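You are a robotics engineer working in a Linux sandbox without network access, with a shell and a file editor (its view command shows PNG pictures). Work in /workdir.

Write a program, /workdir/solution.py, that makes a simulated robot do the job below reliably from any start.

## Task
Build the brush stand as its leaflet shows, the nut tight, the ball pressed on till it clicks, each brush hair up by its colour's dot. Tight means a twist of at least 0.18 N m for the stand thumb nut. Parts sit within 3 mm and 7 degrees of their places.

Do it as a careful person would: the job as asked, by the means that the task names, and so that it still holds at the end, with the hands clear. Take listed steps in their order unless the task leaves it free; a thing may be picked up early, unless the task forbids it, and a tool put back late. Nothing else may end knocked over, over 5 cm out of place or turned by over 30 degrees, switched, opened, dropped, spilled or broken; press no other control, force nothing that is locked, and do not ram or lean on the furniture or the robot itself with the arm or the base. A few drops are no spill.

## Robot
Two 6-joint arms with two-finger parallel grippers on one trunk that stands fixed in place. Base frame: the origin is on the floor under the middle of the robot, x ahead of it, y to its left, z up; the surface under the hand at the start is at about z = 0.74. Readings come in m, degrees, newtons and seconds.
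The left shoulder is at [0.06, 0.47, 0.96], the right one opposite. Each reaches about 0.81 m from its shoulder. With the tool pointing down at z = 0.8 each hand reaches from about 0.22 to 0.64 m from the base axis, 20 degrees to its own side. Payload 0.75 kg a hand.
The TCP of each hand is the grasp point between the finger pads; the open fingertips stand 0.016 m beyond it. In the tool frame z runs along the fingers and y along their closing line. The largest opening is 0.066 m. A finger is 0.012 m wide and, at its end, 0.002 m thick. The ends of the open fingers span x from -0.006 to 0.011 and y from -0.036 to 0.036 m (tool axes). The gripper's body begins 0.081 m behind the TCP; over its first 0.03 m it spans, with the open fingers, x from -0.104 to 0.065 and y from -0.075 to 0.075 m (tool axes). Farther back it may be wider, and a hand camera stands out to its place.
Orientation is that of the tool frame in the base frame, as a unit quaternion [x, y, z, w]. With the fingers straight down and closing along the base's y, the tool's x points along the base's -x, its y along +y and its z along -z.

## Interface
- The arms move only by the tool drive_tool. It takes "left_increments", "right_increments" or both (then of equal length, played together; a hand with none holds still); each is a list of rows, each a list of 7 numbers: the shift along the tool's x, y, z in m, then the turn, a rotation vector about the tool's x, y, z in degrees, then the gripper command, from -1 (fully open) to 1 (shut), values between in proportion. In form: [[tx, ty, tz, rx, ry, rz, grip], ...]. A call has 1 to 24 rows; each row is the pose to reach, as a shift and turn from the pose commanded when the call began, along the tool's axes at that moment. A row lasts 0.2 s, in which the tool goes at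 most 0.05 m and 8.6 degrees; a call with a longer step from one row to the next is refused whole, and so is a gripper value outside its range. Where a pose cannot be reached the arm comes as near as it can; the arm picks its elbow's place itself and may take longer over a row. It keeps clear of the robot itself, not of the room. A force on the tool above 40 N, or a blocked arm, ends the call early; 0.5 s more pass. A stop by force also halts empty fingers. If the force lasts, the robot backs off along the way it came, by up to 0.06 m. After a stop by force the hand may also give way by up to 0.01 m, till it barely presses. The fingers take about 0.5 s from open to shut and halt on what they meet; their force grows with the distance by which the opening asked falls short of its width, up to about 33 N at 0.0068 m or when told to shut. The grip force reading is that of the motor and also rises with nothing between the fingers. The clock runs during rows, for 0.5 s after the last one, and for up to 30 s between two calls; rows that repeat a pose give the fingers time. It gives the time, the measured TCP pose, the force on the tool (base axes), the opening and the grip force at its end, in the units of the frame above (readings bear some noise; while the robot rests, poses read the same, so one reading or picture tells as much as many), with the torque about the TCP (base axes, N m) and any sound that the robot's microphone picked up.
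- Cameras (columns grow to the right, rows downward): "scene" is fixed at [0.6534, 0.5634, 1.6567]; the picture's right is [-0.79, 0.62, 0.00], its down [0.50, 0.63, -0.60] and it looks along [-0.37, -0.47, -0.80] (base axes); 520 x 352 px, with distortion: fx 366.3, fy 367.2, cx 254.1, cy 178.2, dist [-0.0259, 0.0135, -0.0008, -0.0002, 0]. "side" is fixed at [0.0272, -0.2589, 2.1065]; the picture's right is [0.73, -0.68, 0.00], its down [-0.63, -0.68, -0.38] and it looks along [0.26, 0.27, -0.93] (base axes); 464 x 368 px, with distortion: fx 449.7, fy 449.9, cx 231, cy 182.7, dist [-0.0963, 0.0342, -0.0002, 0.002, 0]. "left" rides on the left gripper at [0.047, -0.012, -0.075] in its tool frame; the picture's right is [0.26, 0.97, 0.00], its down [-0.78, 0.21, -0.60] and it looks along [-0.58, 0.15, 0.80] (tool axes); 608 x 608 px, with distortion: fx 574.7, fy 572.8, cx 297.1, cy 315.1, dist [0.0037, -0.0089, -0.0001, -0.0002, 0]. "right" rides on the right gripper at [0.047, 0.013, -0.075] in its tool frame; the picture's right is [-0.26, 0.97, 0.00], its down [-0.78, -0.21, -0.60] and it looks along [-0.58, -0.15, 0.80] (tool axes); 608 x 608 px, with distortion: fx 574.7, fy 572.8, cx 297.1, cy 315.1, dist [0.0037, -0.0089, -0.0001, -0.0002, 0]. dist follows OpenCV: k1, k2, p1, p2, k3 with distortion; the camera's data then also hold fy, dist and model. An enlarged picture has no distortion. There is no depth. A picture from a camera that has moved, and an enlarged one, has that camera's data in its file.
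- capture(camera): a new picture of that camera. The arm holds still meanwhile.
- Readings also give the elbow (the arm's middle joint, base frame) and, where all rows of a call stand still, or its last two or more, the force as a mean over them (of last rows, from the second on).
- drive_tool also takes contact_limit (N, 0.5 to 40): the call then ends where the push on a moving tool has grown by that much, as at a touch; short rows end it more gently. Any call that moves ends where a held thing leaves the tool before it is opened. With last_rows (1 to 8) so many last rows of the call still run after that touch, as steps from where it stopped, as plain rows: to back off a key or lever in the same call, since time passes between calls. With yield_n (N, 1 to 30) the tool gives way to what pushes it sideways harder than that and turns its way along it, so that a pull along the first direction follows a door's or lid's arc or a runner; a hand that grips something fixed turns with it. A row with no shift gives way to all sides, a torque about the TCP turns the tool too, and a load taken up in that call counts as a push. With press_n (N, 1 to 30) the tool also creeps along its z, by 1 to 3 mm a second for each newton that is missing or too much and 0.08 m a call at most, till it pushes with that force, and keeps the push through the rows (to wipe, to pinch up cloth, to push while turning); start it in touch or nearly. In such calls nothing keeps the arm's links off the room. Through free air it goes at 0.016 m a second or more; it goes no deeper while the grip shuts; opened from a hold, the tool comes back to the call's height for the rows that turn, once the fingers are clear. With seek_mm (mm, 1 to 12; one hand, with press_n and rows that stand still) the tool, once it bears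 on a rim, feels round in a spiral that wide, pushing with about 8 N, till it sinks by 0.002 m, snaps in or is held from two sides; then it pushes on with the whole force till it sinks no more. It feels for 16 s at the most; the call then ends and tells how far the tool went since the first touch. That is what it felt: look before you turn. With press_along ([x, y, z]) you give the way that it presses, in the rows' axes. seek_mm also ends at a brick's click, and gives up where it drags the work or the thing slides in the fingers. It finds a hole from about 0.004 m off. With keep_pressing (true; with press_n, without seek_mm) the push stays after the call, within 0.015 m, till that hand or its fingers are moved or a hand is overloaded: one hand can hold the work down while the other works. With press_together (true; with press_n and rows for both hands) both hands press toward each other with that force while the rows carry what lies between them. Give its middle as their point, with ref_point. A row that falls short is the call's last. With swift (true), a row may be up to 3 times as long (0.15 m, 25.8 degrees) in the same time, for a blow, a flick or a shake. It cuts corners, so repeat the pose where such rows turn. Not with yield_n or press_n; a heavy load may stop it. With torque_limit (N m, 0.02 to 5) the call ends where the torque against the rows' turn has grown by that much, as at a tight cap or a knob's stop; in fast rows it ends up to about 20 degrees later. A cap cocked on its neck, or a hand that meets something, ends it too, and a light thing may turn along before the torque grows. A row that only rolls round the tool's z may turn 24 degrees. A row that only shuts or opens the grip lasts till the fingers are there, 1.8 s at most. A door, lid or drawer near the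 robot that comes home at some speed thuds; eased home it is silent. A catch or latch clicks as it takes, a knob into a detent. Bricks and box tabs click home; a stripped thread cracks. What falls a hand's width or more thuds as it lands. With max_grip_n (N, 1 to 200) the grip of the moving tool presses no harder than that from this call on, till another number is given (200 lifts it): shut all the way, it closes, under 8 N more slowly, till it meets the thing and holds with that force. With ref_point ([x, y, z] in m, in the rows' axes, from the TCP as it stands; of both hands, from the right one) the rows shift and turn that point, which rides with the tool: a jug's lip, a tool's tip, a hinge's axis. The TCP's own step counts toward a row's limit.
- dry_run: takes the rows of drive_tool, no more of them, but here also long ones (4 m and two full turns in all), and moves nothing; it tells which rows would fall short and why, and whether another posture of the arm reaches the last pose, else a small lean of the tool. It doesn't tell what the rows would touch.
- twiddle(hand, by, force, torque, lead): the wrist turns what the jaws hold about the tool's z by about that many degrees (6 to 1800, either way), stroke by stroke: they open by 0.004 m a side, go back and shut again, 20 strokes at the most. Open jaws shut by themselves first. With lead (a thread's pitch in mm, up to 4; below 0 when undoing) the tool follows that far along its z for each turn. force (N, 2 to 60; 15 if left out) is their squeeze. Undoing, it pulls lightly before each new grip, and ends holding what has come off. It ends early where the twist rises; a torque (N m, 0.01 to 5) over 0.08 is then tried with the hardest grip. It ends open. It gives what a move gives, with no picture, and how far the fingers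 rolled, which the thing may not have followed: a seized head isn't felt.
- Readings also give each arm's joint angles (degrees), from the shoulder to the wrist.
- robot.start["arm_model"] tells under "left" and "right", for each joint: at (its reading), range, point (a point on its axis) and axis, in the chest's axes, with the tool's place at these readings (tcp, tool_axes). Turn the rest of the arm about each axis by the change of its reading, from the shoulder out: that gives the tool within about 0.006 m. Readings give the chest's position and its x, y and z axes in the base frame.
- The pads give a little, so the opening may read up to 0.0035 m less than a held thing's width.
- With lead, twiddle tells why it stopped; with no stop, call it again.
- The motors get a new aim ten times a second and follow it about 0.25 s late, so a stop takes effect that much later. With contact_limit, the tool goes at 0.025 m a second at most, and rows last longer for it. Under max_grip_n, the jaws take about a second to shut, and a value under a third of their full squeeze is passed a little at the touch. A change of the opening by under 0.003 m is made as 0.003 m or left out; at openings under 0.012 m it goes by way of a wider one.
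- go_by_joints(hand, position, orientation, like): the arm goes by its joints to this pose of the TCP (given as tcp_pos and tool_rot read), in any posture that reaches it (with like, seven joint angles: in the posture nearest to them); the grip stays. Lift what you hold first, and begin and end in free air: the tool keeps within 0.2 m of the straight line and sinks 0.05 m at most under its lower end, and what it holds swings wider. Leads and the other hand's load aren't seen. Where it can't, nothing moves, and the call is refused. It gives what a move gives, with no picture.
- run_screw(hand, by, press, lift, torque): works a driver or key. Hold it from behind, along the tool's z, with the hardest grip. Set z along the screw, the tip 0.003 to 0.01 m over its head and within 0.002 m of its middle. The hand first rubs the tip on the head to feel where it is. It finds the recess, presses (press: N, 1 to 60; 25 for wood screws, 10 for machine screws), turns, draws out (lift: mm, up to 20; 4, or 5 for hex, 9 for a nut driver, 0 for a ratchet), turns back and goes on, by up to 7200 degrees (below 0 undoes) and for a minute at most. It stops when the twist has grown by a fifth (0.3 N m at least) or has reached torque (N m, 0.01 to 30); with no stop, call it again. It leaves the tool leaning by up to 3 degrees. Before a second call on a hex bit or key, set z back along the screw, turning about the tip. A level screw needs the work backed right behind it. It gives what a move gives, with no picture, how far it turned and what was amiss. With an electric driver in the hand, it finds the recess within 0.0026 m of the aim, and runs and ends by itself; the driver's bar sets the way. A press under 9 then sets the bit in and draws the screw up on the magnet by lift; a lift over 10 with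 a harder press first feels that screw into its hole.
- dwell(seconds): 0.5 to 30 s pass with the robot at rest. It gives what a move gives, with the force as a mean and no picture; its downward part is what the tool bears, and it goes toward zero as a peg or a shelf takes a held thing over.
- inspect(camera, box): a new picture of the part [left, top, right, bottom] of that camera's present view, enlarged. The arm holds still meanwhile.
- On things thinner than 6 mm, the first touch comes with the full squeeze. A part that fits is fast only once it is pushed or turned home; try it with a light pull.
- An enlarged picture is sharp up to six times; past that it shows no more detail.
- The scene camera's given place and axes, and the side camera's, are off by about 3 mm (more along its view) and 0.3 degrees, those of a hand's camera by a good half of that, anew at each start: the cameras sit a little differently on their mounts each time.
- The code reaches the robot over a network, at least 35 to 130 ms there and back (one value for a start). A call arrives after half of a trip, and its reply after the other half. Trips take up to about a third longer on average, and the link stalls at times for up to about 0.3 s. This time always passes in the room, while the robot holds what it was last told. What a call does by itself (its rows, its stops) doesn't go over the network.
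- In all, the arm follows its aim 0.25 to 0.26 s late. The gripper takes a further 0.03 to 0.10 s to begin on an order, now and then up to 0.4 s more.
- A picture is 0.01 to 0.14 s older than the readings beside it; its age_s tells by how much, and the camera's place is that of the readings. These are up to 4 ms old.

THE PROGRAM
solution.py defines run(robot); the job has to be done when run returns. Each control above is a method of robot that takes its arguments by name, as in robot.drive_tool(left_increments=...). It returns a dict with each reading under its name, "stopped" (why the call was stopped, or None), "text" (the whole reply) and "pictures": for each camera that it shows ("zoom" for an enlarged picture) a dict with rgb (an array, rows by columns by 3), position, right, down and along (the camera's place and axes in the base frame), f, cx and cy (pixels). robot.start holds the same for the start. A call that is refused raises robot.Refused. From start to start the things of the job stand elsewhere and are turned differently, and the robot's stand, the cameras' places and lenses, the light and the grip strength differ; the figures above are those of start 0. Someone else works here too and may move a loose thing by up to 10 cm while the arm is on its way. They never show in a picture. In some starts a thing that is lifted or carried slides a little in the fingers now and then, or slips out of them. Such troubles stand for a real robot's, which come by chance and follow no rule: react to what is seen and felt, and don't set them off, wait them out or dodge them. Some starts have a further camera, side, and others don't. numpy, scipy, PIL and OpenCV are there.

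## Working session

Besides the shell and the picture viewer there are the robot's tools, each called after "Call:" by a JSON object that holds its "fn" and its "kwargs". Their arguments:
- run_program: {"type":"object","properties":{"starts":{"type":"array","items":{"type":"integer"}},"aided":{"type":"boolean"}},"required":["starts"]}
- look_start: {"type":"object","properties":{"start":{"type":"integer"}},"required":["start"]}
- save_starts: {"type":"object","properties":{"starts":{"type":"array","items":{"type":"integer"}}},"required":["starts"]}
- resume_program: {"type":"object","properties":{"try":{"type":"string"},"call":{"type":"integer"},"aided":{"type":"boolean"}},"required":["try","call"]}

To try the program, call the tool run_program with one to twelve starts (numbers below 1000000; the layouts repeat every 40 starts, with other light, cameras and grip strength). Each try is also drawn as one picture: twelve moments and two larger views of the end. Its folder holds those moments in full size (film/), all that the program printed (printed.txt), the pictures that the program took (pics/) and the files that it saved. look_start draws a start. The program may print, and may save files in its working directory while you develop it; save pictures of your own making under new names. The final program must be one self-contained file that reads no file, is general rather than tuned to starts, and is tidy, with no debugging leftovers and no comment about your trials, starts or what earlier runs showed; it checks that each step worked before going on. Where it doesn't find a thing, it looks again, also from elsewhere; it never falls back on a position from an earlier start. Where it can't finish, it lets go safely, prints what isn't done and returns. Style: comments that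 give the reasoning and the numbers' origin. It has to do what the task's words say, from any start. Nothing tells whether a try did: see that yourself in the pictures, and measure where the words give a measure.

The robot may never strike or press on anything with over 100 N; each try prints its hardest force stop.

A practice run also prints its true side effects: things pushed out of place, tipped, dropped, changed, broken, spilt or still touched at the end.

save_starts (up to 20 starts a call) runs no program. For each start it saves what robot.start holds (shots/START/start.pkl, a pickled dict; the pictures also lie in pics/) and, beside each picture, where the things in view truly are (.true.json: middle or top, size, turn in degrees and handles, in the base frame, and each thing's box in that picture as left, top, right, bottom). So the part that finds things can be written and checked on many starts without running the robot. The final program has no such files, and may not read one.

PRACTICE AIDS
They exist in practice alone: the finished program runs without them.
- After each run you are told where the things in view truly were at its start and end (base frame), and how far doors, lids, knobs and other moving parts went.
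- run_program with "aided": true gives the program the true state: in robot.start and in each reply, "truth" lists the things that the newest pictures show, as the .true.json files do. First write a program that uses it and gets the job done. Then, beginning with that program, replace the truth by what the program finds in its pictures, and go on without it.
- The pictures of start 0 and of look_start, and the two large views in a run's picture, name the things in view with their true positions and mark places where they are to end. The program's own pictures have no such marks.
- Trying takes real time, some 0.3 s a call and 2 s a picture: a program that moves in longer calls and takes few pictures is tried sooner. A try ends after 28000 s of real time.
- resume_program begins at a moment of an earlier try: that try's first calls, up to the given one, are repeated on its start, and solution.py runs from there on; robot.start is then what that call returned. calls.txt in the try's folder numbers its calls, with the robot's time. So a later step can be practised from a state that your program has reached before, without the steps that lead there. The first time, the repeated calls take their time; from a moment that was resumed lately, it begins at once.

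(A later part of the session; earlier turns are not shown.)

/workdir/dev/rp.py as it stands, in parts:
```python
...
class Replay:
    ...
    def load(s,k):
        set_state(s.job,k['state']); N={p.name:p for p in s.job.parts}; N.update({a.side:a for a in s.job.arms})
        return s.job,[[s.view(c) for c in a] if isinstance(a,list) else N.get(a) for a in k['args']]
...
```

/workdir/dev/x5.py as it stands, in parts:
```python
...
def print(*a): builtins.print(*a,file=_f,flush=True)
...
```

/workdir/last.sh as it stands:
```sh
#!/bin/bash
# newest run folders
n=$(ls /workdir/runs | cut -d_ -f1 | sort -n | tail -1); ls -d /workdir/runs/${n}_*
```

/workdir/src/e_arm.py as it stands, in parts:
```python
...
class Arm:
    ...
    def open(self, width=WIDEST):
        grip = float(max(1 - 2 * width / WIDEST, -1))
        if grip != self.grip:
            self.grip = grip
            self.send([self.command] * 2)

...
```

```bash
cd /workdir && cat src/j_job.py src/z_run.py
```

```text
# ---------------------------------------------------------------------------
# The job
# ---------------------------------------------------------------------------

class Job(Bench):
    def __init__(self, robot):
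        super().__init__(robot)
        self.tight = self.clicked = False
        self.taken_from = None

    # -- planning a move

    def free_poses(self, part, rotation):
        """A few poses of a part, so turned, with 3 cm of room round it on the board; those handiest for both arms first."""
        spots, frame = apply(self.board, grid(BOARD_SIDES, 15 * MM).reshape(-1, 3)), resting(part.shape, rotation, 0 * Z)
        points = spots[:, None] + apply(frame, part.shape.skin[::5])
        room = (np.divide(BOARD_SIDES, 2) - abs(apply(inverse(self.board), points)[..., :2])).min(2) + 15 * MM
        for thing in self.others(part):
            if not isinstance(thing.shape, Slab):
                room = np.minimum(room, thing.shape.distance(apply(inverse(thing.frame), points)))
        chosen = []
        for spot in sorted(spots[room.min(1) > 30 * MM],
                           key=lambda spot: sum((norm(spot - arm.shoulder) - 0.45) ** 2 for arm in self.arms)):
            if len(chosen) < 6 and all(norm(spot - other) > 0.08 for other in chosen):
                chosen.append(spot)
        return [shifted(frame, spot) for spot in chosen]

    def halts(self, part, lean):
        """Poses with this lean in which a part can be put down for a while."""
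        if part.slender and not lean:
            return [shifted(self.place_of(brush), part.drop * Z) for brush in self.brushes if self.guide.fitted and brush is not part]
        # Left leaning sideways or towards the robot, it is easy to take again from its top end.
        return [frame for azimuth in ((90, 180, 270) if lean else (0,))
                for frame in self.free_poses(part, about_z(azimuth * DEG) @ about_y(lean))]

    def move_home(self, part, frames):
        """The two stances of a move from one of these poses to the part's place; None if no grip suits both."""
        seat = shifted(self.place_of(part), part.drop * Z)
        for shallow in (False, True):
            grips = [Grip(slant, part.floor, shallow) for slant in part.slants]
            if move := best_move(stances(self.arms, part, frames, grips), stances(self.arms, part, [seat], grips)):
                return move
        return None

    def move_to_halt(self, part, frames, leans, suits):
        """The same for a move to a halt that suits. For that any slant will do, and any place along a brush."""
        holds = [(part.floor, False), (part.floor, True)] + [(floor * MM, True) for floor in (75, 140, 45) if part.slender]
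        unsuited = []
        for floor, shallow in holds:
            starts = stances(self.arms, part, frames, [Grip(slant, floor, shallow) for slant in range(-170, 180, 10)])
            starts = [start for start in starts if start.crowding < math.inf]
            for lean in leans if starts else ():
                ends = stances(self.arms, part, self.halts(part, lean), sorted({start.grip for start in starts}))
                while move := best_move(starts, [end for end in ends if end.frame.tobytes() not in unsuited]):
                    if suits(move[1].frame):
                        return move
                    unsuited.append(move[1].frame.tobytes())
        return None

    def plan(self, part):
        """A part's next move, on a way to its place with as few halts as can be; None if there is none."""
        def by_one_halt(frames):
            return self.move_to_halt(part, frames, part.rests if part.slender else [0], lambda frame: self.move_home(part, [frame]))

        if not self.move_home(part, [shifted(self.place_of(part), part.drop * Z)]):
            return None
        frames = part.either_way()
        if part not in (self.nut, self.ball):
            return self.move_home(part, frames) or by_one_halt(frames)
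        # The lean of a nut or ball is known well enough only when it stands on its flat.
        move = (part.axis[2] > 0.94 and self.move_home(part, frames) or by_one_halt(frames)
                or self.move_to_halt(part, frames, part.rests[1:], lambda frame: by_one_halt([frame])))
        if move is None and part is self.ball:
            # Out of a tight corner it is taken in any way, whatever its lean.
            return by_one_halt([pose(rotation, part.middle) @ pose(position=-part.shape.middle) for rotation in rest_turns(part, 100)])
        return move

    def blockers(self, part):
        """A move that a part would have without some of the others, and those others."""
        movable = {other: other.frame for other in self.others(part) if other in self.parts and (other.slender or not other.fitted)}
        order = sorted(movable, key=lambda other: -norm(other.middle - part.middle))
        for other in movable:
            other.frame = None
        move = self.plan(part)
        for other in order:
            other.frame = movable[other]
            if move and any(stance.needs(other, other.frame) for stance in move):
                if better := self.plan(part):
                    move = better
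                else:
                    other.frame = None
        blockers = [other for other in order if other.frame is None]
        for other in blockers:
            other.frame = movable[other]
        if not blockers:
            raise Trouble(f"no grip reaches the {part.name}")
        return move, blockers

    def stance_at(self, part, slants, swing_by=0.0, shallow=False):
        """The best stance at a fitted part from which the hand can also turn so far either way about the post."""
        def free(stance, angle):
            path = stance.arm.arc(stance.joints, self.foot.middle, angle)
            return (len(path) >= abs(angle) / (6 * DEG) and strain([stance.joints, *path]) < 3
                    and all(gap(stance.arm.balls(joints, stance.opening), strangers) > 10 * MM for joints in path))

        strangers = [thing for thing in self.others(part) if not thing.close]
        for stance in sorted(stances(self.arms, part, [part.frame], [Grip(slant, part.floor, shallow) for slant in slants]),
                             key=lambda stance: stance.strain + 0.03 * abs(stance.grip.slant - slants[0])):
            if stance.crowding < math.inf and free(stance, swing_by) and free(stance, -swing_by):
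                return stance
        raise Trouble(f"no grip reaches the {part.name}")

    # -- picking and placing

    def approach(self, stance):
        """Put the open fingers round a part, looking twice on the way in."""
        arm, part = stance.arm, stance.part
        part.frame, part.doubtful = stance.frame, True
        arm.other.park()
        arm.open(stance.opening + 10 * MM)
        arm.travel(stance.behind)
        views = [arm.look()]
        self.measure(part, views, 8 * MM)
        moved = difference(part.frame @ stance.hold, stance.frame @ stance.hold)
        if norm(moved[:3]) > 6 * MM or norm(moved[3:]) > 10 * DEG:
            raise Trouble(f"the {part.name} has been moved")
        arm.open(stance.opening)
        arm.slide(behind(part.frame @ stance.hold, 14 * MM), 7 * MM)
        views.append(arm.look())
        self.measure(part, views, 2 * MM)
        arm.move_to(part.frame @ stance.hold)

    def pick(self, start):
        arm, part = start.arm, start.part
        self.approach(start)
        if start.grip.shallow:
            arm.follow([arm.aim], push=2.5)
        arm.shut()
        if not arm.holds(part):
            raise Trouble(f"the fingers missed the {part.name}")
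        # The pads have drawn its axis into the plane between them.
        held = inverse(arm.tool) @ part.frame
        pinch = apply(start.hold, (FINGER_MIDDLE, 0, FINGER_TIP - PINCH)) * Z
        held = pose(swing(held[:3, 2], held[:3, 2] * (1, 0, 1)) @ held[:3, :3], apply(held, pinch) * (1, 0, 1))
        arm.load, arm.in_hand, self.taken_from = part, held @ pose(position=-pinch), start
        arm.move_by(start.lift * Z, 7 * MM)

    def post_watcher(self, end, tip):
        """Have the other arm look on from the side, for a hand's own camera can't see a brush's tip."""
        arm, side = end.arm, (end.frame @ end.hold)[:3, 1]
        room = [arm.bulk(joints) for joints in (end.above, end.joints, end.behind)]
        arm.other.open()
        arm.other.travel(vantage(arm.other, [tip + rise * Z for rise in (5 * MM, 30 * MM, 60 * MM)], self.obstacles() + room[:1],
                                 lambda direction: 3 * (1 - abs(direction @ side)) + 2 * abs(direction[2] + 0.45), room))

    def views_of(self, arm, part, point):
        """A picture by the working hand and, of a brush, one by the arm that looks on."""
        return [arm.look()] + ([arm.other.look_closely(point + 30 * MM * Z, 80 * MM)] if part.slender else [])

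    def hover(self, arm, goal):
        """Bring the load to a pose by eye; the pose as it was met is returned."""
        part = arm.load
        at_stand = norm((goal - self.foot.frame)[:2, 3]) < 0.05
        # The rod's chamfer takes in a bore from 1.4 mm off, and the holes a brush's tip from 3 mm.
        tolerance = 1.5 * MM if part.slender else 0.9 * MM if at_stand else 4 * MM
        for _ in range(4):
            part.frame = arm.tool @ arm.in_hand
            views = self.views_of(arm, part, goal[:3, 3])
            self.watch(arm, views)
            seen = shifted(goal, self.stand_shift(views[-1])) if at_stand else goal
            miss = difference(seen, part.frame)
            if norm(miss[:2]) < 1.2 * tolerance and abs(miss[2]) < 3 * MM and norm(miss[3:]) < 2.5 * DEG:
                break
            arm.home_in(seen, tolerance)
        return seen

    def lower(self, arm, height):
        """Lower the load to a height. False if it sticks on the way.

        The arm gives by about 1 mm a newton, so its lag behind the aim tells of a touch far better than the force does.
        """
        free, wiggles = difference(arm.tool, arm.aimed)[2], 0
        for _ in range(50):
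            left = (arm.tool @ arm.in_hand)[2, 3] - height
            lag = difference(arm.tool, arm.aimed)[2] - free
            if left < 1.2 * MM and lag > 1.5 * MM or left < -1 * MM:
                return True
            wiggles = wiggles + 1 if lag > 3 * MM else 0
            if wiggles > 6:
                break
            if wiggles:
                arm.wiggle(min(wiggles, 3) * 0.8 * MM)
            else:
                arm.move_by(-min(8 * MM, left + 3 * MM - lag) * Z, 4 * MM, rest=0)
        return False

    def place(self, start, end):
        """Carry the load to its end stance, lower it there, let go and look at it."""
        arm, part = end.arm, end.part
        # The part may be turned about its axis to suit the grip at this end.
        goal = end.frame @ end.hold @ inverse(start.hold)
        lift = headroom(part, goal, self.obstacles()) * Z
        arm.travel(end.above)
        if part.slender:
            self.post_watcher(end, goal[:3, 3] + lift)
        for _ in range(3):
            above = self.hover(arm, shifted(goal, lift))
            if self.lower(arm, above[2, 3] - lift[2]):
                break
            arm.move_by((above[2, 3] + 8 * MM - (arm.aimed @ arm.in_hand)[2, 3]) * Z)
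        else:
            raise Trouble(f"the {part.name} sticks on its way down")
        self.let_go(arm, end.opening)
        self.measure(part, self.views_of(arm, part, goal[:3, 3] + lift + 30 * MM * Z), 4 * MM)

    def let_go(self, arm, opening):
        if part := arm.load:
            part.frame = arm.tool @ arm.in_hand
            if not arm.holds(part):
                part.frame = resting(part.shape, part.frame[:3, :3], ground(part.middle, self.obstacles()))
        arm.load = None
        arm.open(opening)
        arm.slide(behind(arm.aimed, BACK_OFF), 8 * MM)

    def in_place(self, part):
        seat = self.place_of(part)
        miss = part.middle - apply(seat, part.shape.middle)
        lean = min(between(frame[:3, 2], Z) for frame in part.either_way())
        return norm(miss[:2]) < (6 if part.slender else 3) * MM and -3 * MM < miss[2] < part.drop + 2.5 * MM and lean < 7 * DEG

    def carry(self, start, end):
        self.pick(start)
        self.place(start, end)

    def set_aside(self, part, wanted):
        """Put a part where it is out of the way of the wanted move."""
        def suits(frame):
            return not any(stance.needs(part, frame) for stance in wanted)

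        if part.doubtful:
            self.locate(part)
        if not suits(part.frame):
            if not (move := self.move_to_halt(part, part.either_way(), part.rests, suits)):
                raise Trouble(f"the {part.name} is in the way")
            part.fitted = False
            self.carry(*move)

    def fit(self, part, make_way=True):
        """Bring a part to its place, by way of halts if need be. If it may not make way for itself, it may have to wait."""
        if self.foot_doubtful:
            self.locate_stand()
        part.fitted = False
        for _ in range(6):
            if part.doubtful or part.frame is None:
                self.locate(part)
            if not self.in_place(part):
                if move := self.plan(part):
                    self.carry(*move)
                elif not make_way:
                    return
                else:
                    move, blockers = self.blockers(part)
                    if not any([self.persist(self.set_aside, other, move, tries=2) for other in blockers]):
                        break
            if self.in_place(part):
                part.fitted, part.doubtful = True, False
                if not part.slender:
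                    self.centre(part)
                return
        raise Trouble(f"the {part.name} does not get to its place")

    # -- the nut and the ball

    def stroke(self, arm, angle, pieces=1):
        """Grip, turn about the post, open and turn back. The greatest twist read on the way is returned."""
        back, twists = [arm.aim], []
        arm.shut()
        for _ in range(pieces):
            back += (path := arm.arc(arm.aim, self.foot.middle, angle / pieces))
            arm.follow(path, rest=0)
            twists.append(arm.twist)
        arm.open(self.nut.width + 10 * MM)
        arm.follow(back[-2::-1])
        return max(twists)

    def run_down(self, arm):
        """Turn the nut in long strokes to within a millimetre of the washer; its 5.6 turns take 24 of them."""
        nut, seat = self.nut, self.place_of(self.nut)
        arm.follow(arm.arc(arm.aim, self.foot.middle, 42 * DEG))
        grip = shifted(arm.aimed, -nut.frame[2, 3] * Z)
        # The first picture fixes where the rod is as seen from here, so that the others give the nut's height.
        self.measure(nut, [arm.look()], 2 * MM, (2 * MM, 2 * MM, 1e-5))
        for _ in range(36):
            arm.slide(shifted(grip, (nut.frame[2, 3] - 0.5 * MM) * Z))
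            if (nut.frame - seat)[2, 3] < 1 * MM or self.stroke(arm, -84 * DEG) > TIGHT and (nut.frame - seat)[2, 3] < 2 * MM:
                return
            self.measure(nut, [arm.look()], 2 * MM, (1e-5, 1e-5, 2 * MM))
        raise Trouble("the nut does not run down its thread")

    def tighten(self):
        """Screw the nut down. The arms can't point straight down at the post, so the hand swings round it.

        The full grip slips on the nut at 0.2 to 0.3 N m, which makes it a torque wrench. The twist
        is read at rest, when it has already eased by a fifth, so a reading of TIGHT is on the safe side.
        """
        self.nut.doubtful = True
        self.fit(self.nut)
        stance = self.stance_at(self.nut, self.nut.slants, 42 * DEG)
        arm, firm = stance.arm, 0
        self.approach(stance)
        self.run_down(arm)
        # A long slip would walk the fingers off the nut, so the last strokes are short.
        # The swing to where they begin shows what the joints' friction alone reads as.
        arm.follow(arm.arc(arm.aim, self.foot.middle, -24 * DEG))
        friction = max(arm.twist, 0)
        for _ in range(36):
            firm += self.stroke(arm, -36 * DEG, 3) - friction >= TIGHT
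            if firm == 5:
                break
        self.tight = firm > 1
        self.let_go(arm, stance.opening)
        self.nut.frame = self.place_of(self.nut)
        if not self.tight:
            raise Trouble("the nut does not read as tight")

    def true_up(self):
        """Tightening drags the discs round as far as their play goes; turn the holes back over the dots."""
        for tries_left in (2, 1, 0):
            self.locate_stand()
            skew = wrap(heading(self.guide.frame[:, 0]) - heading(self.foot.frame[:, 0]), 45 * DEG)
            if abs(skew) < 1.5 * DEG or not tries_left:
                return
            # Only nearly level fingers fit between the disc and the nut's rim.
            stance = self.stance_at(self.guide, (75, 72), 12 * DEG, shallow=True)
            self.approach(stance)
            # The clamped discs creep after the fingers by about 1.3 degrees a stroke; the nut stays.
            for _ in range(round(abs(skew) / (1.3 * DEG))):
                self.stroke(stance.arm, -math.copysign(9 * DEG, skew))
            self.let_go(stance.arm, stance.opening)
            self.centre(self.guide)

    def press_ball(self):
        """Press with the shut fingertips on the ball's top, for between the pads it slips at 10 N."""
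        stance = self.stance_at(self.ball, self.ball.slants[1:])
        arm = stance.arm
        top = apply(self.place_of(self.ball), (self.ball.shape.height + self.ball.drop) * Z)
        touch = pose((stance.frame @ stance.hold)[:3, :3], top) @ pose(position=(-FINGER_MIDDLE - 5 * MM, 0, -FINGER_TIP))
        arm.other.park()
        arm.travel(stance.above)
        arm.slide(shifted(touch, 12 * MM * Z))
        arm.shut()
        arm.slide(shifted(touch, 6 * MM * Z))
        arm.move_to(touch)
        # Push fits take up to 25 N, the joints' friction some more, and the robot stops at 40 N.
        for push in range(7, 36, 4):
            if not any(arm.heard_snap for arm in self.arms):
                arm.follow([arm.aim], push=push)
        self.clicked = any(arm.heard_snap for arm in self.arms)
        arm.move_by(12 * MM * Z)
        self.let_go(arm, stance.opening)
        self.measure(self.ball, [arm.look()], 2 * MM)
        self.centre(self.ball)
        if not self.clicked:
            raise Trouble("the ball does not click")

    # -- keeping going

    def recover(self):
        """Put back what a hand holds, and get the hands clear."""
        for arm in self.arms:
            arm.read(self.robot.dwell(seconds=1.0))
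            if arm.load and arm.holds(arm.load):
                with contextlib.suppress(Trouble, self.robot.Refused):
                    arm.move_by(headroom(arm.load, arm.tool @ arm.in_hand, self.obstacles()) * Z)
                    arm.other.park()
                    self.place(self.taken_from, self.taken_from)
            if arm.load and arm.holds(arm.load):
                # With no way back, it is set down on whatever is below.
                lowest = apply(arm.tool @ arm.in_hand, arm.load.shape.skin)[:, 2].min()
                with contextlib.suppress(Trouble, self.robot.Refused):
                    arm.move_by((TABLE - lowest) * Z, contact_limit=6)
            with contextlib.suppress(Trouble, self.robot.Refused):
                if arm.load or gap(arm.balls(arm.joints), self.obstacles()) < 15 * MM:
                    self.let_go(arm, arm.load.width + 8 * MM if arm.load else arm.opening + 8 * MM * (arm.grip == 1))

    def persist(self, step, *arguments, tries=6):
        """Do a step; after a trouble, look again and begin it anew. False if it never works."""
        for attempt in range(tries):
            try:
                if attempt == 2 and self.board is not None:
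                    # Something else may have been moved into the way.
                    self.take_stock()
                step(*arguments)
                return True
            except (Trouble, self.robot.Refused) as trouble:
                self.trouble = trouble
                self.recover()
        print(f"Gave up: {self.trouble}.")
        return False

    def build(self):
        if not (self.persist(self.survey, tries=2) and all(self.persist(self.fit, part) for part in self.stack[:-1])):
            return
        self.persist(self.tighten, tries=2)
        self.persist(self.true_up, tries=1)
        if self.persist(self.fit, self.ball):
            self.persist(self.press_ball, tries=2)
        self.persist(self.locate_stand, tries=2)
        # The racks are on the right, so the holes far from that arm are filled while the near ones are still empty.
        shoulder = self.arms[1].shoulder
        for make_way in (False, True, True):
            for brush in sorted(self.brushes, key=lambda brush: -norm(self.place_of(brush)[:3, 3] - shoulder)):
                if not brush.fitted:
                    self.persist(self.fit, brush, make_way, tries=4)
        for arm in self.arms:
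            self.persist(arm.park, tries=2)

    def undone(self):
        return ([f"the {part.name} is not in its place" for part in self.parts if not part.fitted]
                + ["the nut is not tight"] * (not self.tight) + ["the ball has not clicked"] * (not self.clicked))


def run(robot):
    job = Job(robot)
    job.build()
    print("Not done: " + "; ".join(job.undone()) + "." if job.undone() else "The brush stand is built.")
```

```bash
cd /workdir && ls dev && cat dev/t_dbg.py dev/t14.py dev/full.py mkd.sh o.sh; ls runs | tail -20
```

```text
all.py
an.py
b1.py
b2.py
br1.py
c1.py
c2.py
cal1.py
cal2.py
cal3.py
cal4.py
cal5.py
d1.py
d2.py
dims.py
ed.py
ex1.py
ex2.py
f1.py
f2.py
f3.py
fr1.py
fr2.py
fr3.py
full.py
g1.py
g2.py
k1.py
m1.py
mc.py
off.py
p1.py
rp.py
t1.py
t10.py
t11.py
t12.py
t13.py
t14.py
t2.py
t3.py
t4.py
t5.py
t6.py
t7.py
t8.py
t9.py
t_arm0.py
t_arm0b.py
t_dbg.py
t_foot.py
t_log.py
t_truth.py
x1.py
x2.py
x3.py
x4.py
x5.py
x6.py
x7.py
x_base.py
x_kin.py
_N=[0]
def show(v,shape,fr,text='',others=()):
    im=v.rgb.copy()
    for c in cv2.findContours(v.free,1,1)[0]: cv2.polylines(im,[c],True,(0,160,255),1)
    if shape is not None and fr is not None:
        P,px,n=v.outline(shape,fr,others)
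        if len(px):
            o,c=edge_offsets(v,px,n,2)
            for u,oo,cc in zip(px,o,c): cv2.circle(im,(int(u[0]*16),int(u[1]*16)),28,(0,255,0) if cc>0 and abs(oo)<1 else (255,0,255),-1,cv2.LINE_AA,4)
    text='%d %s'%(v.call,text)
    cv2.putText(im,text,(8,30),0,1,(0,0,0),5);cv2.putText(im,text,(8,30),0,1,(255,255,0),2)
    cv2.imwrite('dbg_%04d_%s.jpg'%(v.call,text.split()[1]),cv2.resize(im,(608,608))[...,::-1],[1,80])
def state(job):
    return dict(n=Log.n,foot=job.foot.frame,job={k:getattr(job,k) for k in('board','tight','clicked','foot_doubtful')},fix=[(t.name,t.shape.half*2,t.frame,t.close,t.paint) for t in job.fixtures],
        parts=[dict(frame=p.frame,fitted=p.fitted,close=p.close,doubtful=p.doubtful) for p in job.parts],
        arms=[dict({k:getattr(a,k) for k in('errors','mount','mount_doubt','gains','grip','in_hand','command','aim','trend','command_known','heard_snap','joints','reported','opening')},load=a.load and job.parts.index(a.load)) for a in job.arms])
def set_state(job,st):
    job.foot.frame=st['foot']; job.fixtures=[Thing(n,Block(s),f,c,p) for n,s,f,c,p in st['fix']]; job.__dict__.update(st['job'])
    for p,s in zip(job.parts,st['parts']): p.__dict__.update(s)
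    for a,s in zip(job.arms,st['arms']):
        a.__dict__.update(s); a.set_errors(a.errors); a.load=None if s['load'] is None else job.parts[s['load']]
def restore(robot,run,n):
    """the job as it was on entering the first traced method at call n of that run"""
    log=pickle.load(open('/workdir/runs/%s/log.pkl'%run,'rb'))
    robot.start=dict(robot.start,**{k:log[0][2][k] for k in('chest position','arm_model')}); 
    robot.start['pictures']={c:dict(p,rgb=np.zeros((608,608,3),np.uint8)) for c,p in log[0][2]['pictures'].items()}
    robot.log[0]=('start',{},robot.strip(robot.start))
    job=Job(robot); set_state(job,[l[1]['state'] for l in log if l[0]=='note' and l[1].get('state',{}).get('n')==n][0]); return job
_F=[]; _fit=Fit.__init__
def _f(s,shape,guess,views,doubt,others=(),**k): _fit(s,shape,guess,views,doubt,others,**k); s.args=(shape,views,others); _F.append(s)
Fit.__init__=_f
_view=View.__init__
def _v(s,p,a): _view(s,p,a); s.call=Log.n
View.__init__=_v
_T={}
def vs_truth(job,p,frame):
    for l in job.robot.log[-12:]:
        for t in l[2].get('truth') or (): _T[t['name']]=t
    t=[t for k,t in _T.items() if p.name.replace(' brush','-handled') in k]; f=_T.get('brush stand foot')
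    if frame is None: return 'None'
    own='lean %.0f'%(between(frame[:3,2],Z)/DEG)+(' yaw %.1f'%(wrap(heading(frame[:,0]),90*DEG)/DEG) if p.keyed else '')
    if not t or not f: return own+' at %s'%((apply(frame,p.shape.middle)-job.foot.frame[:3,3])*1e3).round().astype(int).tolist()
    o=(job.foot.frame[:3,3]-f['centre'])*(1,1,0)
    return 'err %s %s/T%s'%(((apply(frame,p.shape.middle)-o-t[0]['centre'])*1e3).round(1).tolist(),own,t[0]['tilt'])+(',%.0f'%wrap(t[0]['yaw'],90) if p.keyed else '')
def trace(cls,name,after=None,note=True):
    old=getattr(cls,name)
    def new(s,*a,**k):
        if note: s.robot.note(name=name,args=[getattr(x,'name',None) or getattr(getattr(x,'part',None),'name',None) or getattr(x,'side',None) or ([v.call for v in x] if isinstance(x,list) and isinstance(x[0],View) else None) for x in a],state=state(s))
        _F.clear(); t=time.process_time(); n=Log.n; before=[x.in_hand for x in getattr(s,'arms',())]
        try: r=old(s,*a,**k)
        except Trouble as e:
            if not hasattr(e,'told'):
                e.told=1; say('TROUBLE in',name,':',e,[round(f.support,2) for f in _F[-3:]])
                if _F and name in('measure','watch','stand_shift'):
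                    f=max(_F,key=lambda f:f.hits); [show(v,f.args[0],f.frame,'BAD '+name,f.args[2]) for v in f.args[1]]
            raise
        if after: after(s,r,*a,**k,cpu=time.process_time()-t,n=Log.n-n,before=before)
        return r
    setattr(cls,name,new)
def _the(frame): return [f for f in _F if np.allclose(f.frame[:3,:3],frame[:3,:3],atol=1e-9)][-1]
def _m(s,r,part,views,*a,**k):
    f=_the(part.frame); say('  measure %.2f/%d'%(f.support,f.count),vs_truth(s,part,f.frame),'h %.1f'%((f.frame-s.place_of(part))[2,3]*1e3)); [show(v,part.shape,f.frame,'measure %.2f'%f.support,f.args[2]) for v in views[-1-(views[0].arm is not views[-1].arm):]]
def _w(s,r,arm,views,before,**k):
    f=_the(arm.load.frame); d=difference(arm.in_hand,before[s.arms.index(arm)])
    say('  watch %.2f/%d'%(f.support,f.count),'SLID' if f is not _F[0] else '',(d[:3]*1e3).round(1),(d[3:]/DEG).round(1),vs_truth(s,arm.load,f.frame)); [show(v,arm.load.shape,f.frame,'watch %.2f'%f.support,f.args[2]) for v in views]
def _s(s,r,view,**k): f=_F[-1]; say('  stand %.2f/%d'%(f.support,f.count),(r*1e3).round(1))
def _c(s,r,part,cpu,n,**k):
    if n: f=_F[-1] if not r else _the(part.frame); say(' confirm',part.name,r,'%.2f'%f.support,vs_truth(s,part,f.frame),'cpu %.0f'%cpu); [show(v,part.shape,f.frame,'confirm',f.args[2]) for v in f.args[1]]
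def _p(s,r,part,cpu,**k):
    if r is None: return say('NO PLAN',part.name,'cpu %.0f'%cpu)
    a,b=r; say('PLAN',part.name,a.arm.side,'slant',a.grip.slant,'shallow'*a.grip.shallow,'floor %.0f'%(a.grip.floor*1e3)*(a.grip.floor!=part.floor),'strain %.1f %.1f crowd %.1f %.1f'%(a.strain,b.strain,a.crowding,b.crowding),'' if norm((b.frame-s.place_of(part))[:2,3])<.005 else 'HALT %s lean %.0f'%(b.frame[:2,3].round(3),between(b.frame[:3,2],Z)/DEG),'cpu %.0f'%cpu)
def _find(s,r,parts,views,*a,cpu,**k): say('FIND cpu %.0f'%cpu,'missing',[p.name for p in parts if p.frame is None],[(p.name,vs_truth(s,p,p.frame)) for p in parts if len(parts)==1])
trace(Job,'measure',_m); trace(Job,'watch',_w); trace(Job,'stand_shift',_s); trace(Job,'confirm',_c); trace(Job,'plan',_p); trace(Job,'find',_find)
trace(Job,'pick',lambda s,r,st,**k: say('  picked %.1f'%(st.arm.opening*1e3),[l[2][st.arm.side+'_finger_force'] for l in s.robot.log[-1:]]))
trace(Job,'lower',lambda s,r,arm,h,n,**k: say('  lower',r,n,'calls','%.1f'%(((arm.tool@arm.in_hand)[2,3]-h)*1e3),(difference(arm.tool@arm.in_hand,s.place_of(arm.load))[:2]*1e3).round(1)))
trace(Job,'stroke',lambda s,r,*a,**k: say('  stroke %.2f'%r),False)
trace(Arm,'home_in',lambda s,r,g,t,n,**k: say('  home_in',n//2,(difference(g,s.tool@s.in_hand)[:3]*1e3).round(1)),False)
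trace(Arm,'wiggle',lambda s,r,*a,**k: say('  wiggle'),False)
trace(Arm,'travel',None,False)
trace(Job,'locate_stand',lambda s,r,**k: say(' locate_stand %.2f'%_F[-1].support,s.foot.frame[:2,3]*1e3))
trace(Job,'survey',lambda s,r,**k: say('survey',s.foot.frame[:2,3]*1e3))
trace(Job,'locate_stand',lambda s,r,**k: say('holes',[vs_truth(s,p,p.frame) for p in(s.sockets,s.guide)],'%.1f'%(heading(s.foot.frame[:,0])/DEG)))
for _n in('fit','tighten','true_up','press_ball','recover','take_stock'): trace(Job,_n,lambda s,r,*a,_n=_n,**k: say('DONE',_n,*[p.name for p in a]))
for _n in('place','approach','locate','hover','let_go','post_watcher','stance_at'): trace(Job,_n)
def main(robot):
    """survey, then stand the ball upright on the board, whatever its lean"""
    job=Job(robot); job.persist(job.survey,tries=2); b=job.ball
    say([ (p.name[:9],vs_truth(job,p,p.frame).split(']')[-1],((p.middle-job.foot.frame[:3,3])*1e3).round().astype(int).tolist()) for p in (job.stack[1],job.stack[3],b) if p.frame is not None])
    def step():
        for _ in range(5):
            job.locate(b)
            if b.axis[2]>.94: return
            m=job.plan(b)
            if not m: return
            job.carry(*m)
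    job.persist(step,tries=3)
def main(robot):
    job=Job(robot); job.build(); say('UNDONE',job.undone()); print(len(job.undone()),'undone')
#!/bin/bash
cd /workdir; ./mk.sh src/[a-y]_*.py dev/t_log.py dev/t_truth.py dev/t_dbg.py "$@"
#!/bin/bash
cat ${1:-$(./last.sh)}/out.txt | sed 's/[(),'"'"']//g; s/brush stand/f/; s/fibre washer/w/; s/stand thumb/n/' | tr -s ' ' | cut -c1-190
031_start3
032_start3
033_start3
033_start42
033_start54
034_start3
035_start3
035_start42
035_start54
036_start11
036_start3
037_start3
038_start3
039_start3
040_start13
040_start18
040_start24
040_start42
040_start47
040_start50
```

```bash
cd /workdir && for s in 18 24 47; do echo == $s; ./o.sh runs/040_start$s; done; cat dev/t_log.py dev/rp.py dev/ed.py
```

```text
== 18
[65] FIND cpu 23 missing [white brush black brush purple brush blue brush green brush yellow brush orange brush red brush] []
[65] survey [464.74 111.9 ]
[65] [short sle lean 0/T0 [-8 -114 7] long slee lean 0/T0 [119 48 17] ball [-133 -219 8]]
[66] TROUBLE in travel : no free way for the right arm []
[68] DONE recover
[68] TROUBLE in travel : no free way for the right arm []
[70] DONE recover
[97] FIND cpu 13 missing [white brush black brush purple brush blue brush green brush yellow brush orange brush red brush] []
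[97] DONE take_stock
[98] STOPPED drive_tool stopped in row 22 right hand: the force on the tool passed its limit at 48 N the readings are from after the stop; the commanded pose is now the measured one
[98] TROUBLE in travel : stopped in row 22 right hand: the force on the tool passed its limit at 48 N the readings are from after the stop; the commanded pose is now the measured one []
[100] DONE recover
== 24
[65] FIND cpu 22 missing [ball white brush black brush purple brush blue brush green brush yellow brush orange brush red brush] []
[65] survey [468.3 56.47]
[65] [short sle lean 1/T0 [145 216 -7] long slee lean 0/T0 [-15 328 17]]
[76] FIND cpu 1 missing [] [ball lean 4 at [-185 -158 9]]
[78] STOPPED drive_tool stopped in row 18 right hand: the force on the tool passed its limit at 59 N the readings are from after the stop; the commanded pose is now the measured one
[78] TROUBLE in travel : stopped in row 18 right hand: the force on the tool passed its limit at 59 N the readings are from after the stop; the commanded pose is now the measured one []
[80] DONE recover
[82] STOPPED drive_tool stopped in row 3 right hand: the force on the tool passed its limit at 62 N the readings are from after the stop; the commanded pose is now the measured one
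[82] TROUBLE in travel : stopped in row 3 right hand: the force on the tool passed its limit at 62 N the readings are from after the stop; the commanded pose is now the measured one []
[84] DONE recover
[112] FIND cpu 13 missing [white brush black brush purple brush blue brush green brush yellow brush orange brush red brush] []
[112] DONE take_stock
[113] STOPPED drive_tool stopped in row 22 right hand: the force on the tool passed its limit at 49 N the readings are from after the stop; the commanded pose is now the measured one
[113] TROUBLE in travel : stopped in row 22 right hand: the force on the tool passed its limit at 49 N the readings are from after the stop; the commanded pose is now the measured one []
[115] DONE recover
== 47
[65] FIND cpu 23 missing [white brush black brush purple brush blue brush green brush yellow brush orange brush red brush] []
[65] survey [514.93 -2.54]
[65] [short sle lean 1/T0 [92 -171 6] long slee lean 92/T90 [158 -106 -2] ball [-92 -132 10]]
[67] STOPPED drive_tool stopped in row 19 right hand: the force on the tool passed its limit at 44 N the readings are from after the stop; the commanded pose is now the measured one
[67] TROUBLE in travel : stopped in row 19 right hand: the force on the tool passed its limit at 44 N the readings are from after the stop; the commanded pose is now the measured one []
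[69] DONE recover
[71] STOPPED drive_tool stopped in row 5 right hand: the force on the tool passed its limit at 49 N the readings are from after the stop; the commanded pose is now the measured one
[71] TROUBLE in travel : stopped in row 5 right hand: the force on the tool passed its limit at 49 N the readings are from after the stop; the commanded pose is now the measured one []
[73] DONE recover
[101] FIND cpu 13 missing [thumb nut ball white brush black brush purple brush green brush orange brush red brush] []
[101] DONE take_stock
[109] confirm ball True 0.54 lean 51 at [-101 -152 10] cpu 2
[109] NO PLAN ball cpu 27
import time, pickle
_OUT=[]
def say(*a):
    s=' '.join(np.array2string(np.asarray(x),precision=2,suppress_small=True,max_line_width=200) if isinstance(x,np.ndarray) else ('%.4g'%x if isinstance(x,float) else str(x)) for x in a)
    _OUT.append('[%d] '%Log.n+s)
class Log:
    n=0
    def __init__(s, robot):
        s.r=robot; s.log=[]; s.start=robot.start; s.Refused=robot.Refused
        s.log.append(('start',{},s.strip(robot.start)))
    def strip(s,r):
        r=dict(r); r['pictures']={c:{k:v for k,v in p.items() if k!='rgb'} for c,p in r.get('pictures',{}).items()}; r['call']=Log.n
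        return r
    def __getattr__(s,n):
        def f(**k):
            Log.n+=1
            t=time.time()
            try: r=getattr(s.r,n)(**k)
            except s.Refused as e: Log.n-=1; say('REFUSED',n,e,np.array(k.get('like',0)).round()); raise
            rr=s.strip(r); rr['real']=time.time()-t; s.log.append((n,k,rr))
            if r.get('stopped'): say('STOPPED',n,r['stopped'])
            return r
        return f
    def note(s,**k): s.log.append(('note',k,{}))
    def save(s):
        pickle.dump(s.log,open('log.pkl','wb')); open('out.txt','w').write('\n'.join(_OUT)+'\n')
def truth(robot,name):
    return [t for t in robot.start['truth'] if name in t['name']][0]
def run(robot):
    robot=Log(robot)
    try: main(robot)
    finally: robot.save()
"""offline replay: R=Replay('033_start54'); job,args=R.at('find',170); R.view(call)"""
from all import *
import off
exec('def state'+open('/workdir/dev/t_dbg.py').read().split('def state')[1].split('def restore')[0],off.__dict__); set_state=off.set_state
class Replay:
    def __init__(s,run):
        S,s.log=shots('/workdir/runs/'+run); s.S={x['call']:x for x in S}; s.job=Job(Fake(s.log))
        s.notes=[l[1] for l in s.log if l[0]=='note' and 'state' in l[1]]
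    def view(s,c):
        x=s.S[c]; A=s.job.arms[x['cam']=='right']; keep=dict(A.__dict__); A.read(x['read']); v=View(dict(x['pic'],rgb=rgb(x)),A); A.__dict__.update(keep); v.call=c; v.truth=x['truth']; return v
    def load(s,k):
        set_state(s.job,k['state']); N={p.name:p for p in s.job.parts}; N.update({a.side:a for a in s.job.arms})
        return s.job,[[s.view(c) for c in a] if isinstance(a,list) else N.get(a) for a in k['args']]
    def at(s,name,n): return s.load([k for k in s.notes if k['name']==name and k['state']['n']<=n][-1])
    def views(s,a,b): return [s.view(c) for c in s.S if a<=c<=b]
def sub(f,a,b,n=1):
    f=P(f); s=open(f).read(); assert s.count(a)>=1,(f,a); open(f,'w').write(s.replace(a,b) if n==0 else s.replace(a,b,n))
def cut(f,a,b,new):
    f=P(f); s=open(f).read(); i=s.index(a); j=s.index(b,i+1) if b else len(s); open(f,'w').write(s[:i]+new+s[j:])
def P(f):
    import glob
    return glob.glob('/workdir/src/%s_*.py'%f)[0] if len(f)==1 else '/workdir/'+f
```

```bash
cd /workdir && for d in runs/035_start* runs/040_start*; do echo $d $(stat -c %y $d/pics/$(ls $d/pics | head -1) | cut -c12-19) $(stat -c %y $d/out.txt | cut -c12-19) $(wc -l < $d/calls.txt); done; cat dev/mc.py; du -sh runs; df -h /workdir | tail -1
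cat > /tmp/q.py <<'E'
import pickle
for r in ('035_start3','035_start42','035_start54','040_start42'):
    L=pickle.load(open('/workdir/runs/%s/log.pkl'%r,'rb'))
    import collections
    T=collections.Counter(); N=collections.Counter()
    for n,k,x in L:
        if 'real' in x: T[n]+=x['real']; N[n]+=1
    print(r,{n:(N[n],round(T[n])) for n in T},[x['time_s'] for n,k,x in L if 'time_s' in x][-1])
E
python /tmp/q.py
```

```text
runs/035_start3 00:00:00 08:44:23 1166
runs/035_start42 00:00:00 08:19:33 534
runs/035_start54 00:00:00 08:10:46 221
runs/040_start13 00:00:00 10:14:48 73
runs/040_start18 00:00:00 10:16:41 100
runs/040_start24 00:00:00 10:16:22 115
runs/040_start42 00:00:00 10:21:19 225
runs/040_start47 00:00:00 10:16:58 109
runs/040_start50 00:00:00 10:14:55 74
"""planning without a robot: job=make(n)"""
from p1 import *
def make(n):
    arms,foot,P=world(n)
    job=Job(arms[0].robot); job.foot.frame=foot.frame; job.board=foot.frame@pose(position=(-.03,0,0))
    job.fixtures=furniture()+board_fixtures(job.board)+true_fixtures(foot.frame)[-1:]
    for p,q in zip(job.parts,P): p.frame=q.frame
    for a in job.arms: a.joints=a.aim=a.reach(pose(tool_axes(0,0),a.shoulder+(.2,0,.12)))
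    return job
def upto(job,part):
    for p in job.stack:
        if p is part: break
        p.frame=job.place_of(p); p.fitted=p.close=True
def scatter(job,p,rng,lean,box):
    p.frame=None; O=job.others()
    while 1:
        spot=ground(job.foot.frame[:3,3]+rng.uniform(*box),O); fr=resting(p.shape,about_z(rng.uniform(0,6.28))@about_y(lean),spot)
        if spot[2]<MAT+.001 and gap(np.pad(apply(fr,p.shape.skin),((0,0),(0,1))),O)>-.0003: p.frame=fr; return
def solve(job,p):
    out=[]
    def do(a,b):
        q=a.part; q.frame=b.frame; out.append('%s%s%d%s%s>%.0f'%('' if q is p else q.name[:3]+':',a.arm.side[0],a.grip.slant,'s'*a.grip.shallow,'@%.0f'%(a.grip.floor*1e3)*(a.grip.floor!=q.floor),between(q.axis,Z)/DEG))
    for k in range(6):
        if m:=job.plan(p): do(*m)
        else:
            try: m,B=job.blockers(p)
            except Trouble: return out+['FAIL']
            n=len(out); out.append('[%s]'%','.join(b.name[:3] for b in B))
            for b in B:
                if mm:=job.move_to_halt(b,b.either_way(),b.rests,lambda f: not any(s.needs(b,f) for s in m)): b.fitted=False; do(*mm)
            if len(out)==n+1: return out+['FAIL']
        if job.in_place(p): p.fitted=True; return out
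    return out+['LOOP']
if __name__=='__main__':
    name,N=sys.argv[1],int(sys.argv[2]); rng=np.random.default_rng(1); ok=0
    for i in range(N):
        n=rng.integers(40); job=make(n); p=rng.choice([p for p in job.parts if name in p.name]); upto(job,p)
        lean=float(sys.argv[3])*DEG if len(sys.argv)>3 else rng.choice(p.rests)
        if p.slender:
            for b in sorted(job.brushes,key=lambda b:-norm(job.place_of(b)[:3,3]-job.arms[1].shoulder)):
                if b is p: break
                b.frame=job.place_of(b); b.fitted=True
        scatter(job,p,rng,lean,((-.2,-.42,0),(.12,.1,0)) if p.slender else ((-.22,-.15,0),(.16,.35,0)))
        at=((p.middle-job.foot.frame[:3,3])*1e3).round().astype(int)[:2]; az=heading(p.axis)/DEG; t=time.time(); r=solve(job,p); good=r[-1] not in('FAIL','LOOP'); ok+=good
        if not good or len(r)>1: print(n,p.name[:6],at,'lean %.0f az %.0f'%(lean/DEG,az),*r,'%.0fs'%(time.time()-t),flush=True)
    print(name,ok,'of',N)
1.7G	runs
/dev/vda        252G  3.3G   78G   5% /
035_start3 {'go_by_joints': (2, 1), 'drive_tool': (888, 2028), 'capture': (175, 127), 'inspect': (81, 51), 'dwell': (20, 37)} 2120.1
035_start42 {'go_by_joints': (3, 1), 'drive_tool': (362, 656), 'capture': (106, 79), 'inspect': (51, 34), 'dwell': (12, 26)} 1023.0
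035_start54 {'go_by_joints': (2, 1), 'drive_tool': (131, 258), 'capture': (52, 39), 'inspect': (24, 17), 'dwell': (12, 18)} 461.8
040_start42 {'go_by_joints': (3, 2), 'drive_tool': (140, 400), 'capture': (63, 70), 'inspect': (15, 14), 'dwell': (4, 8)} 471.4
```

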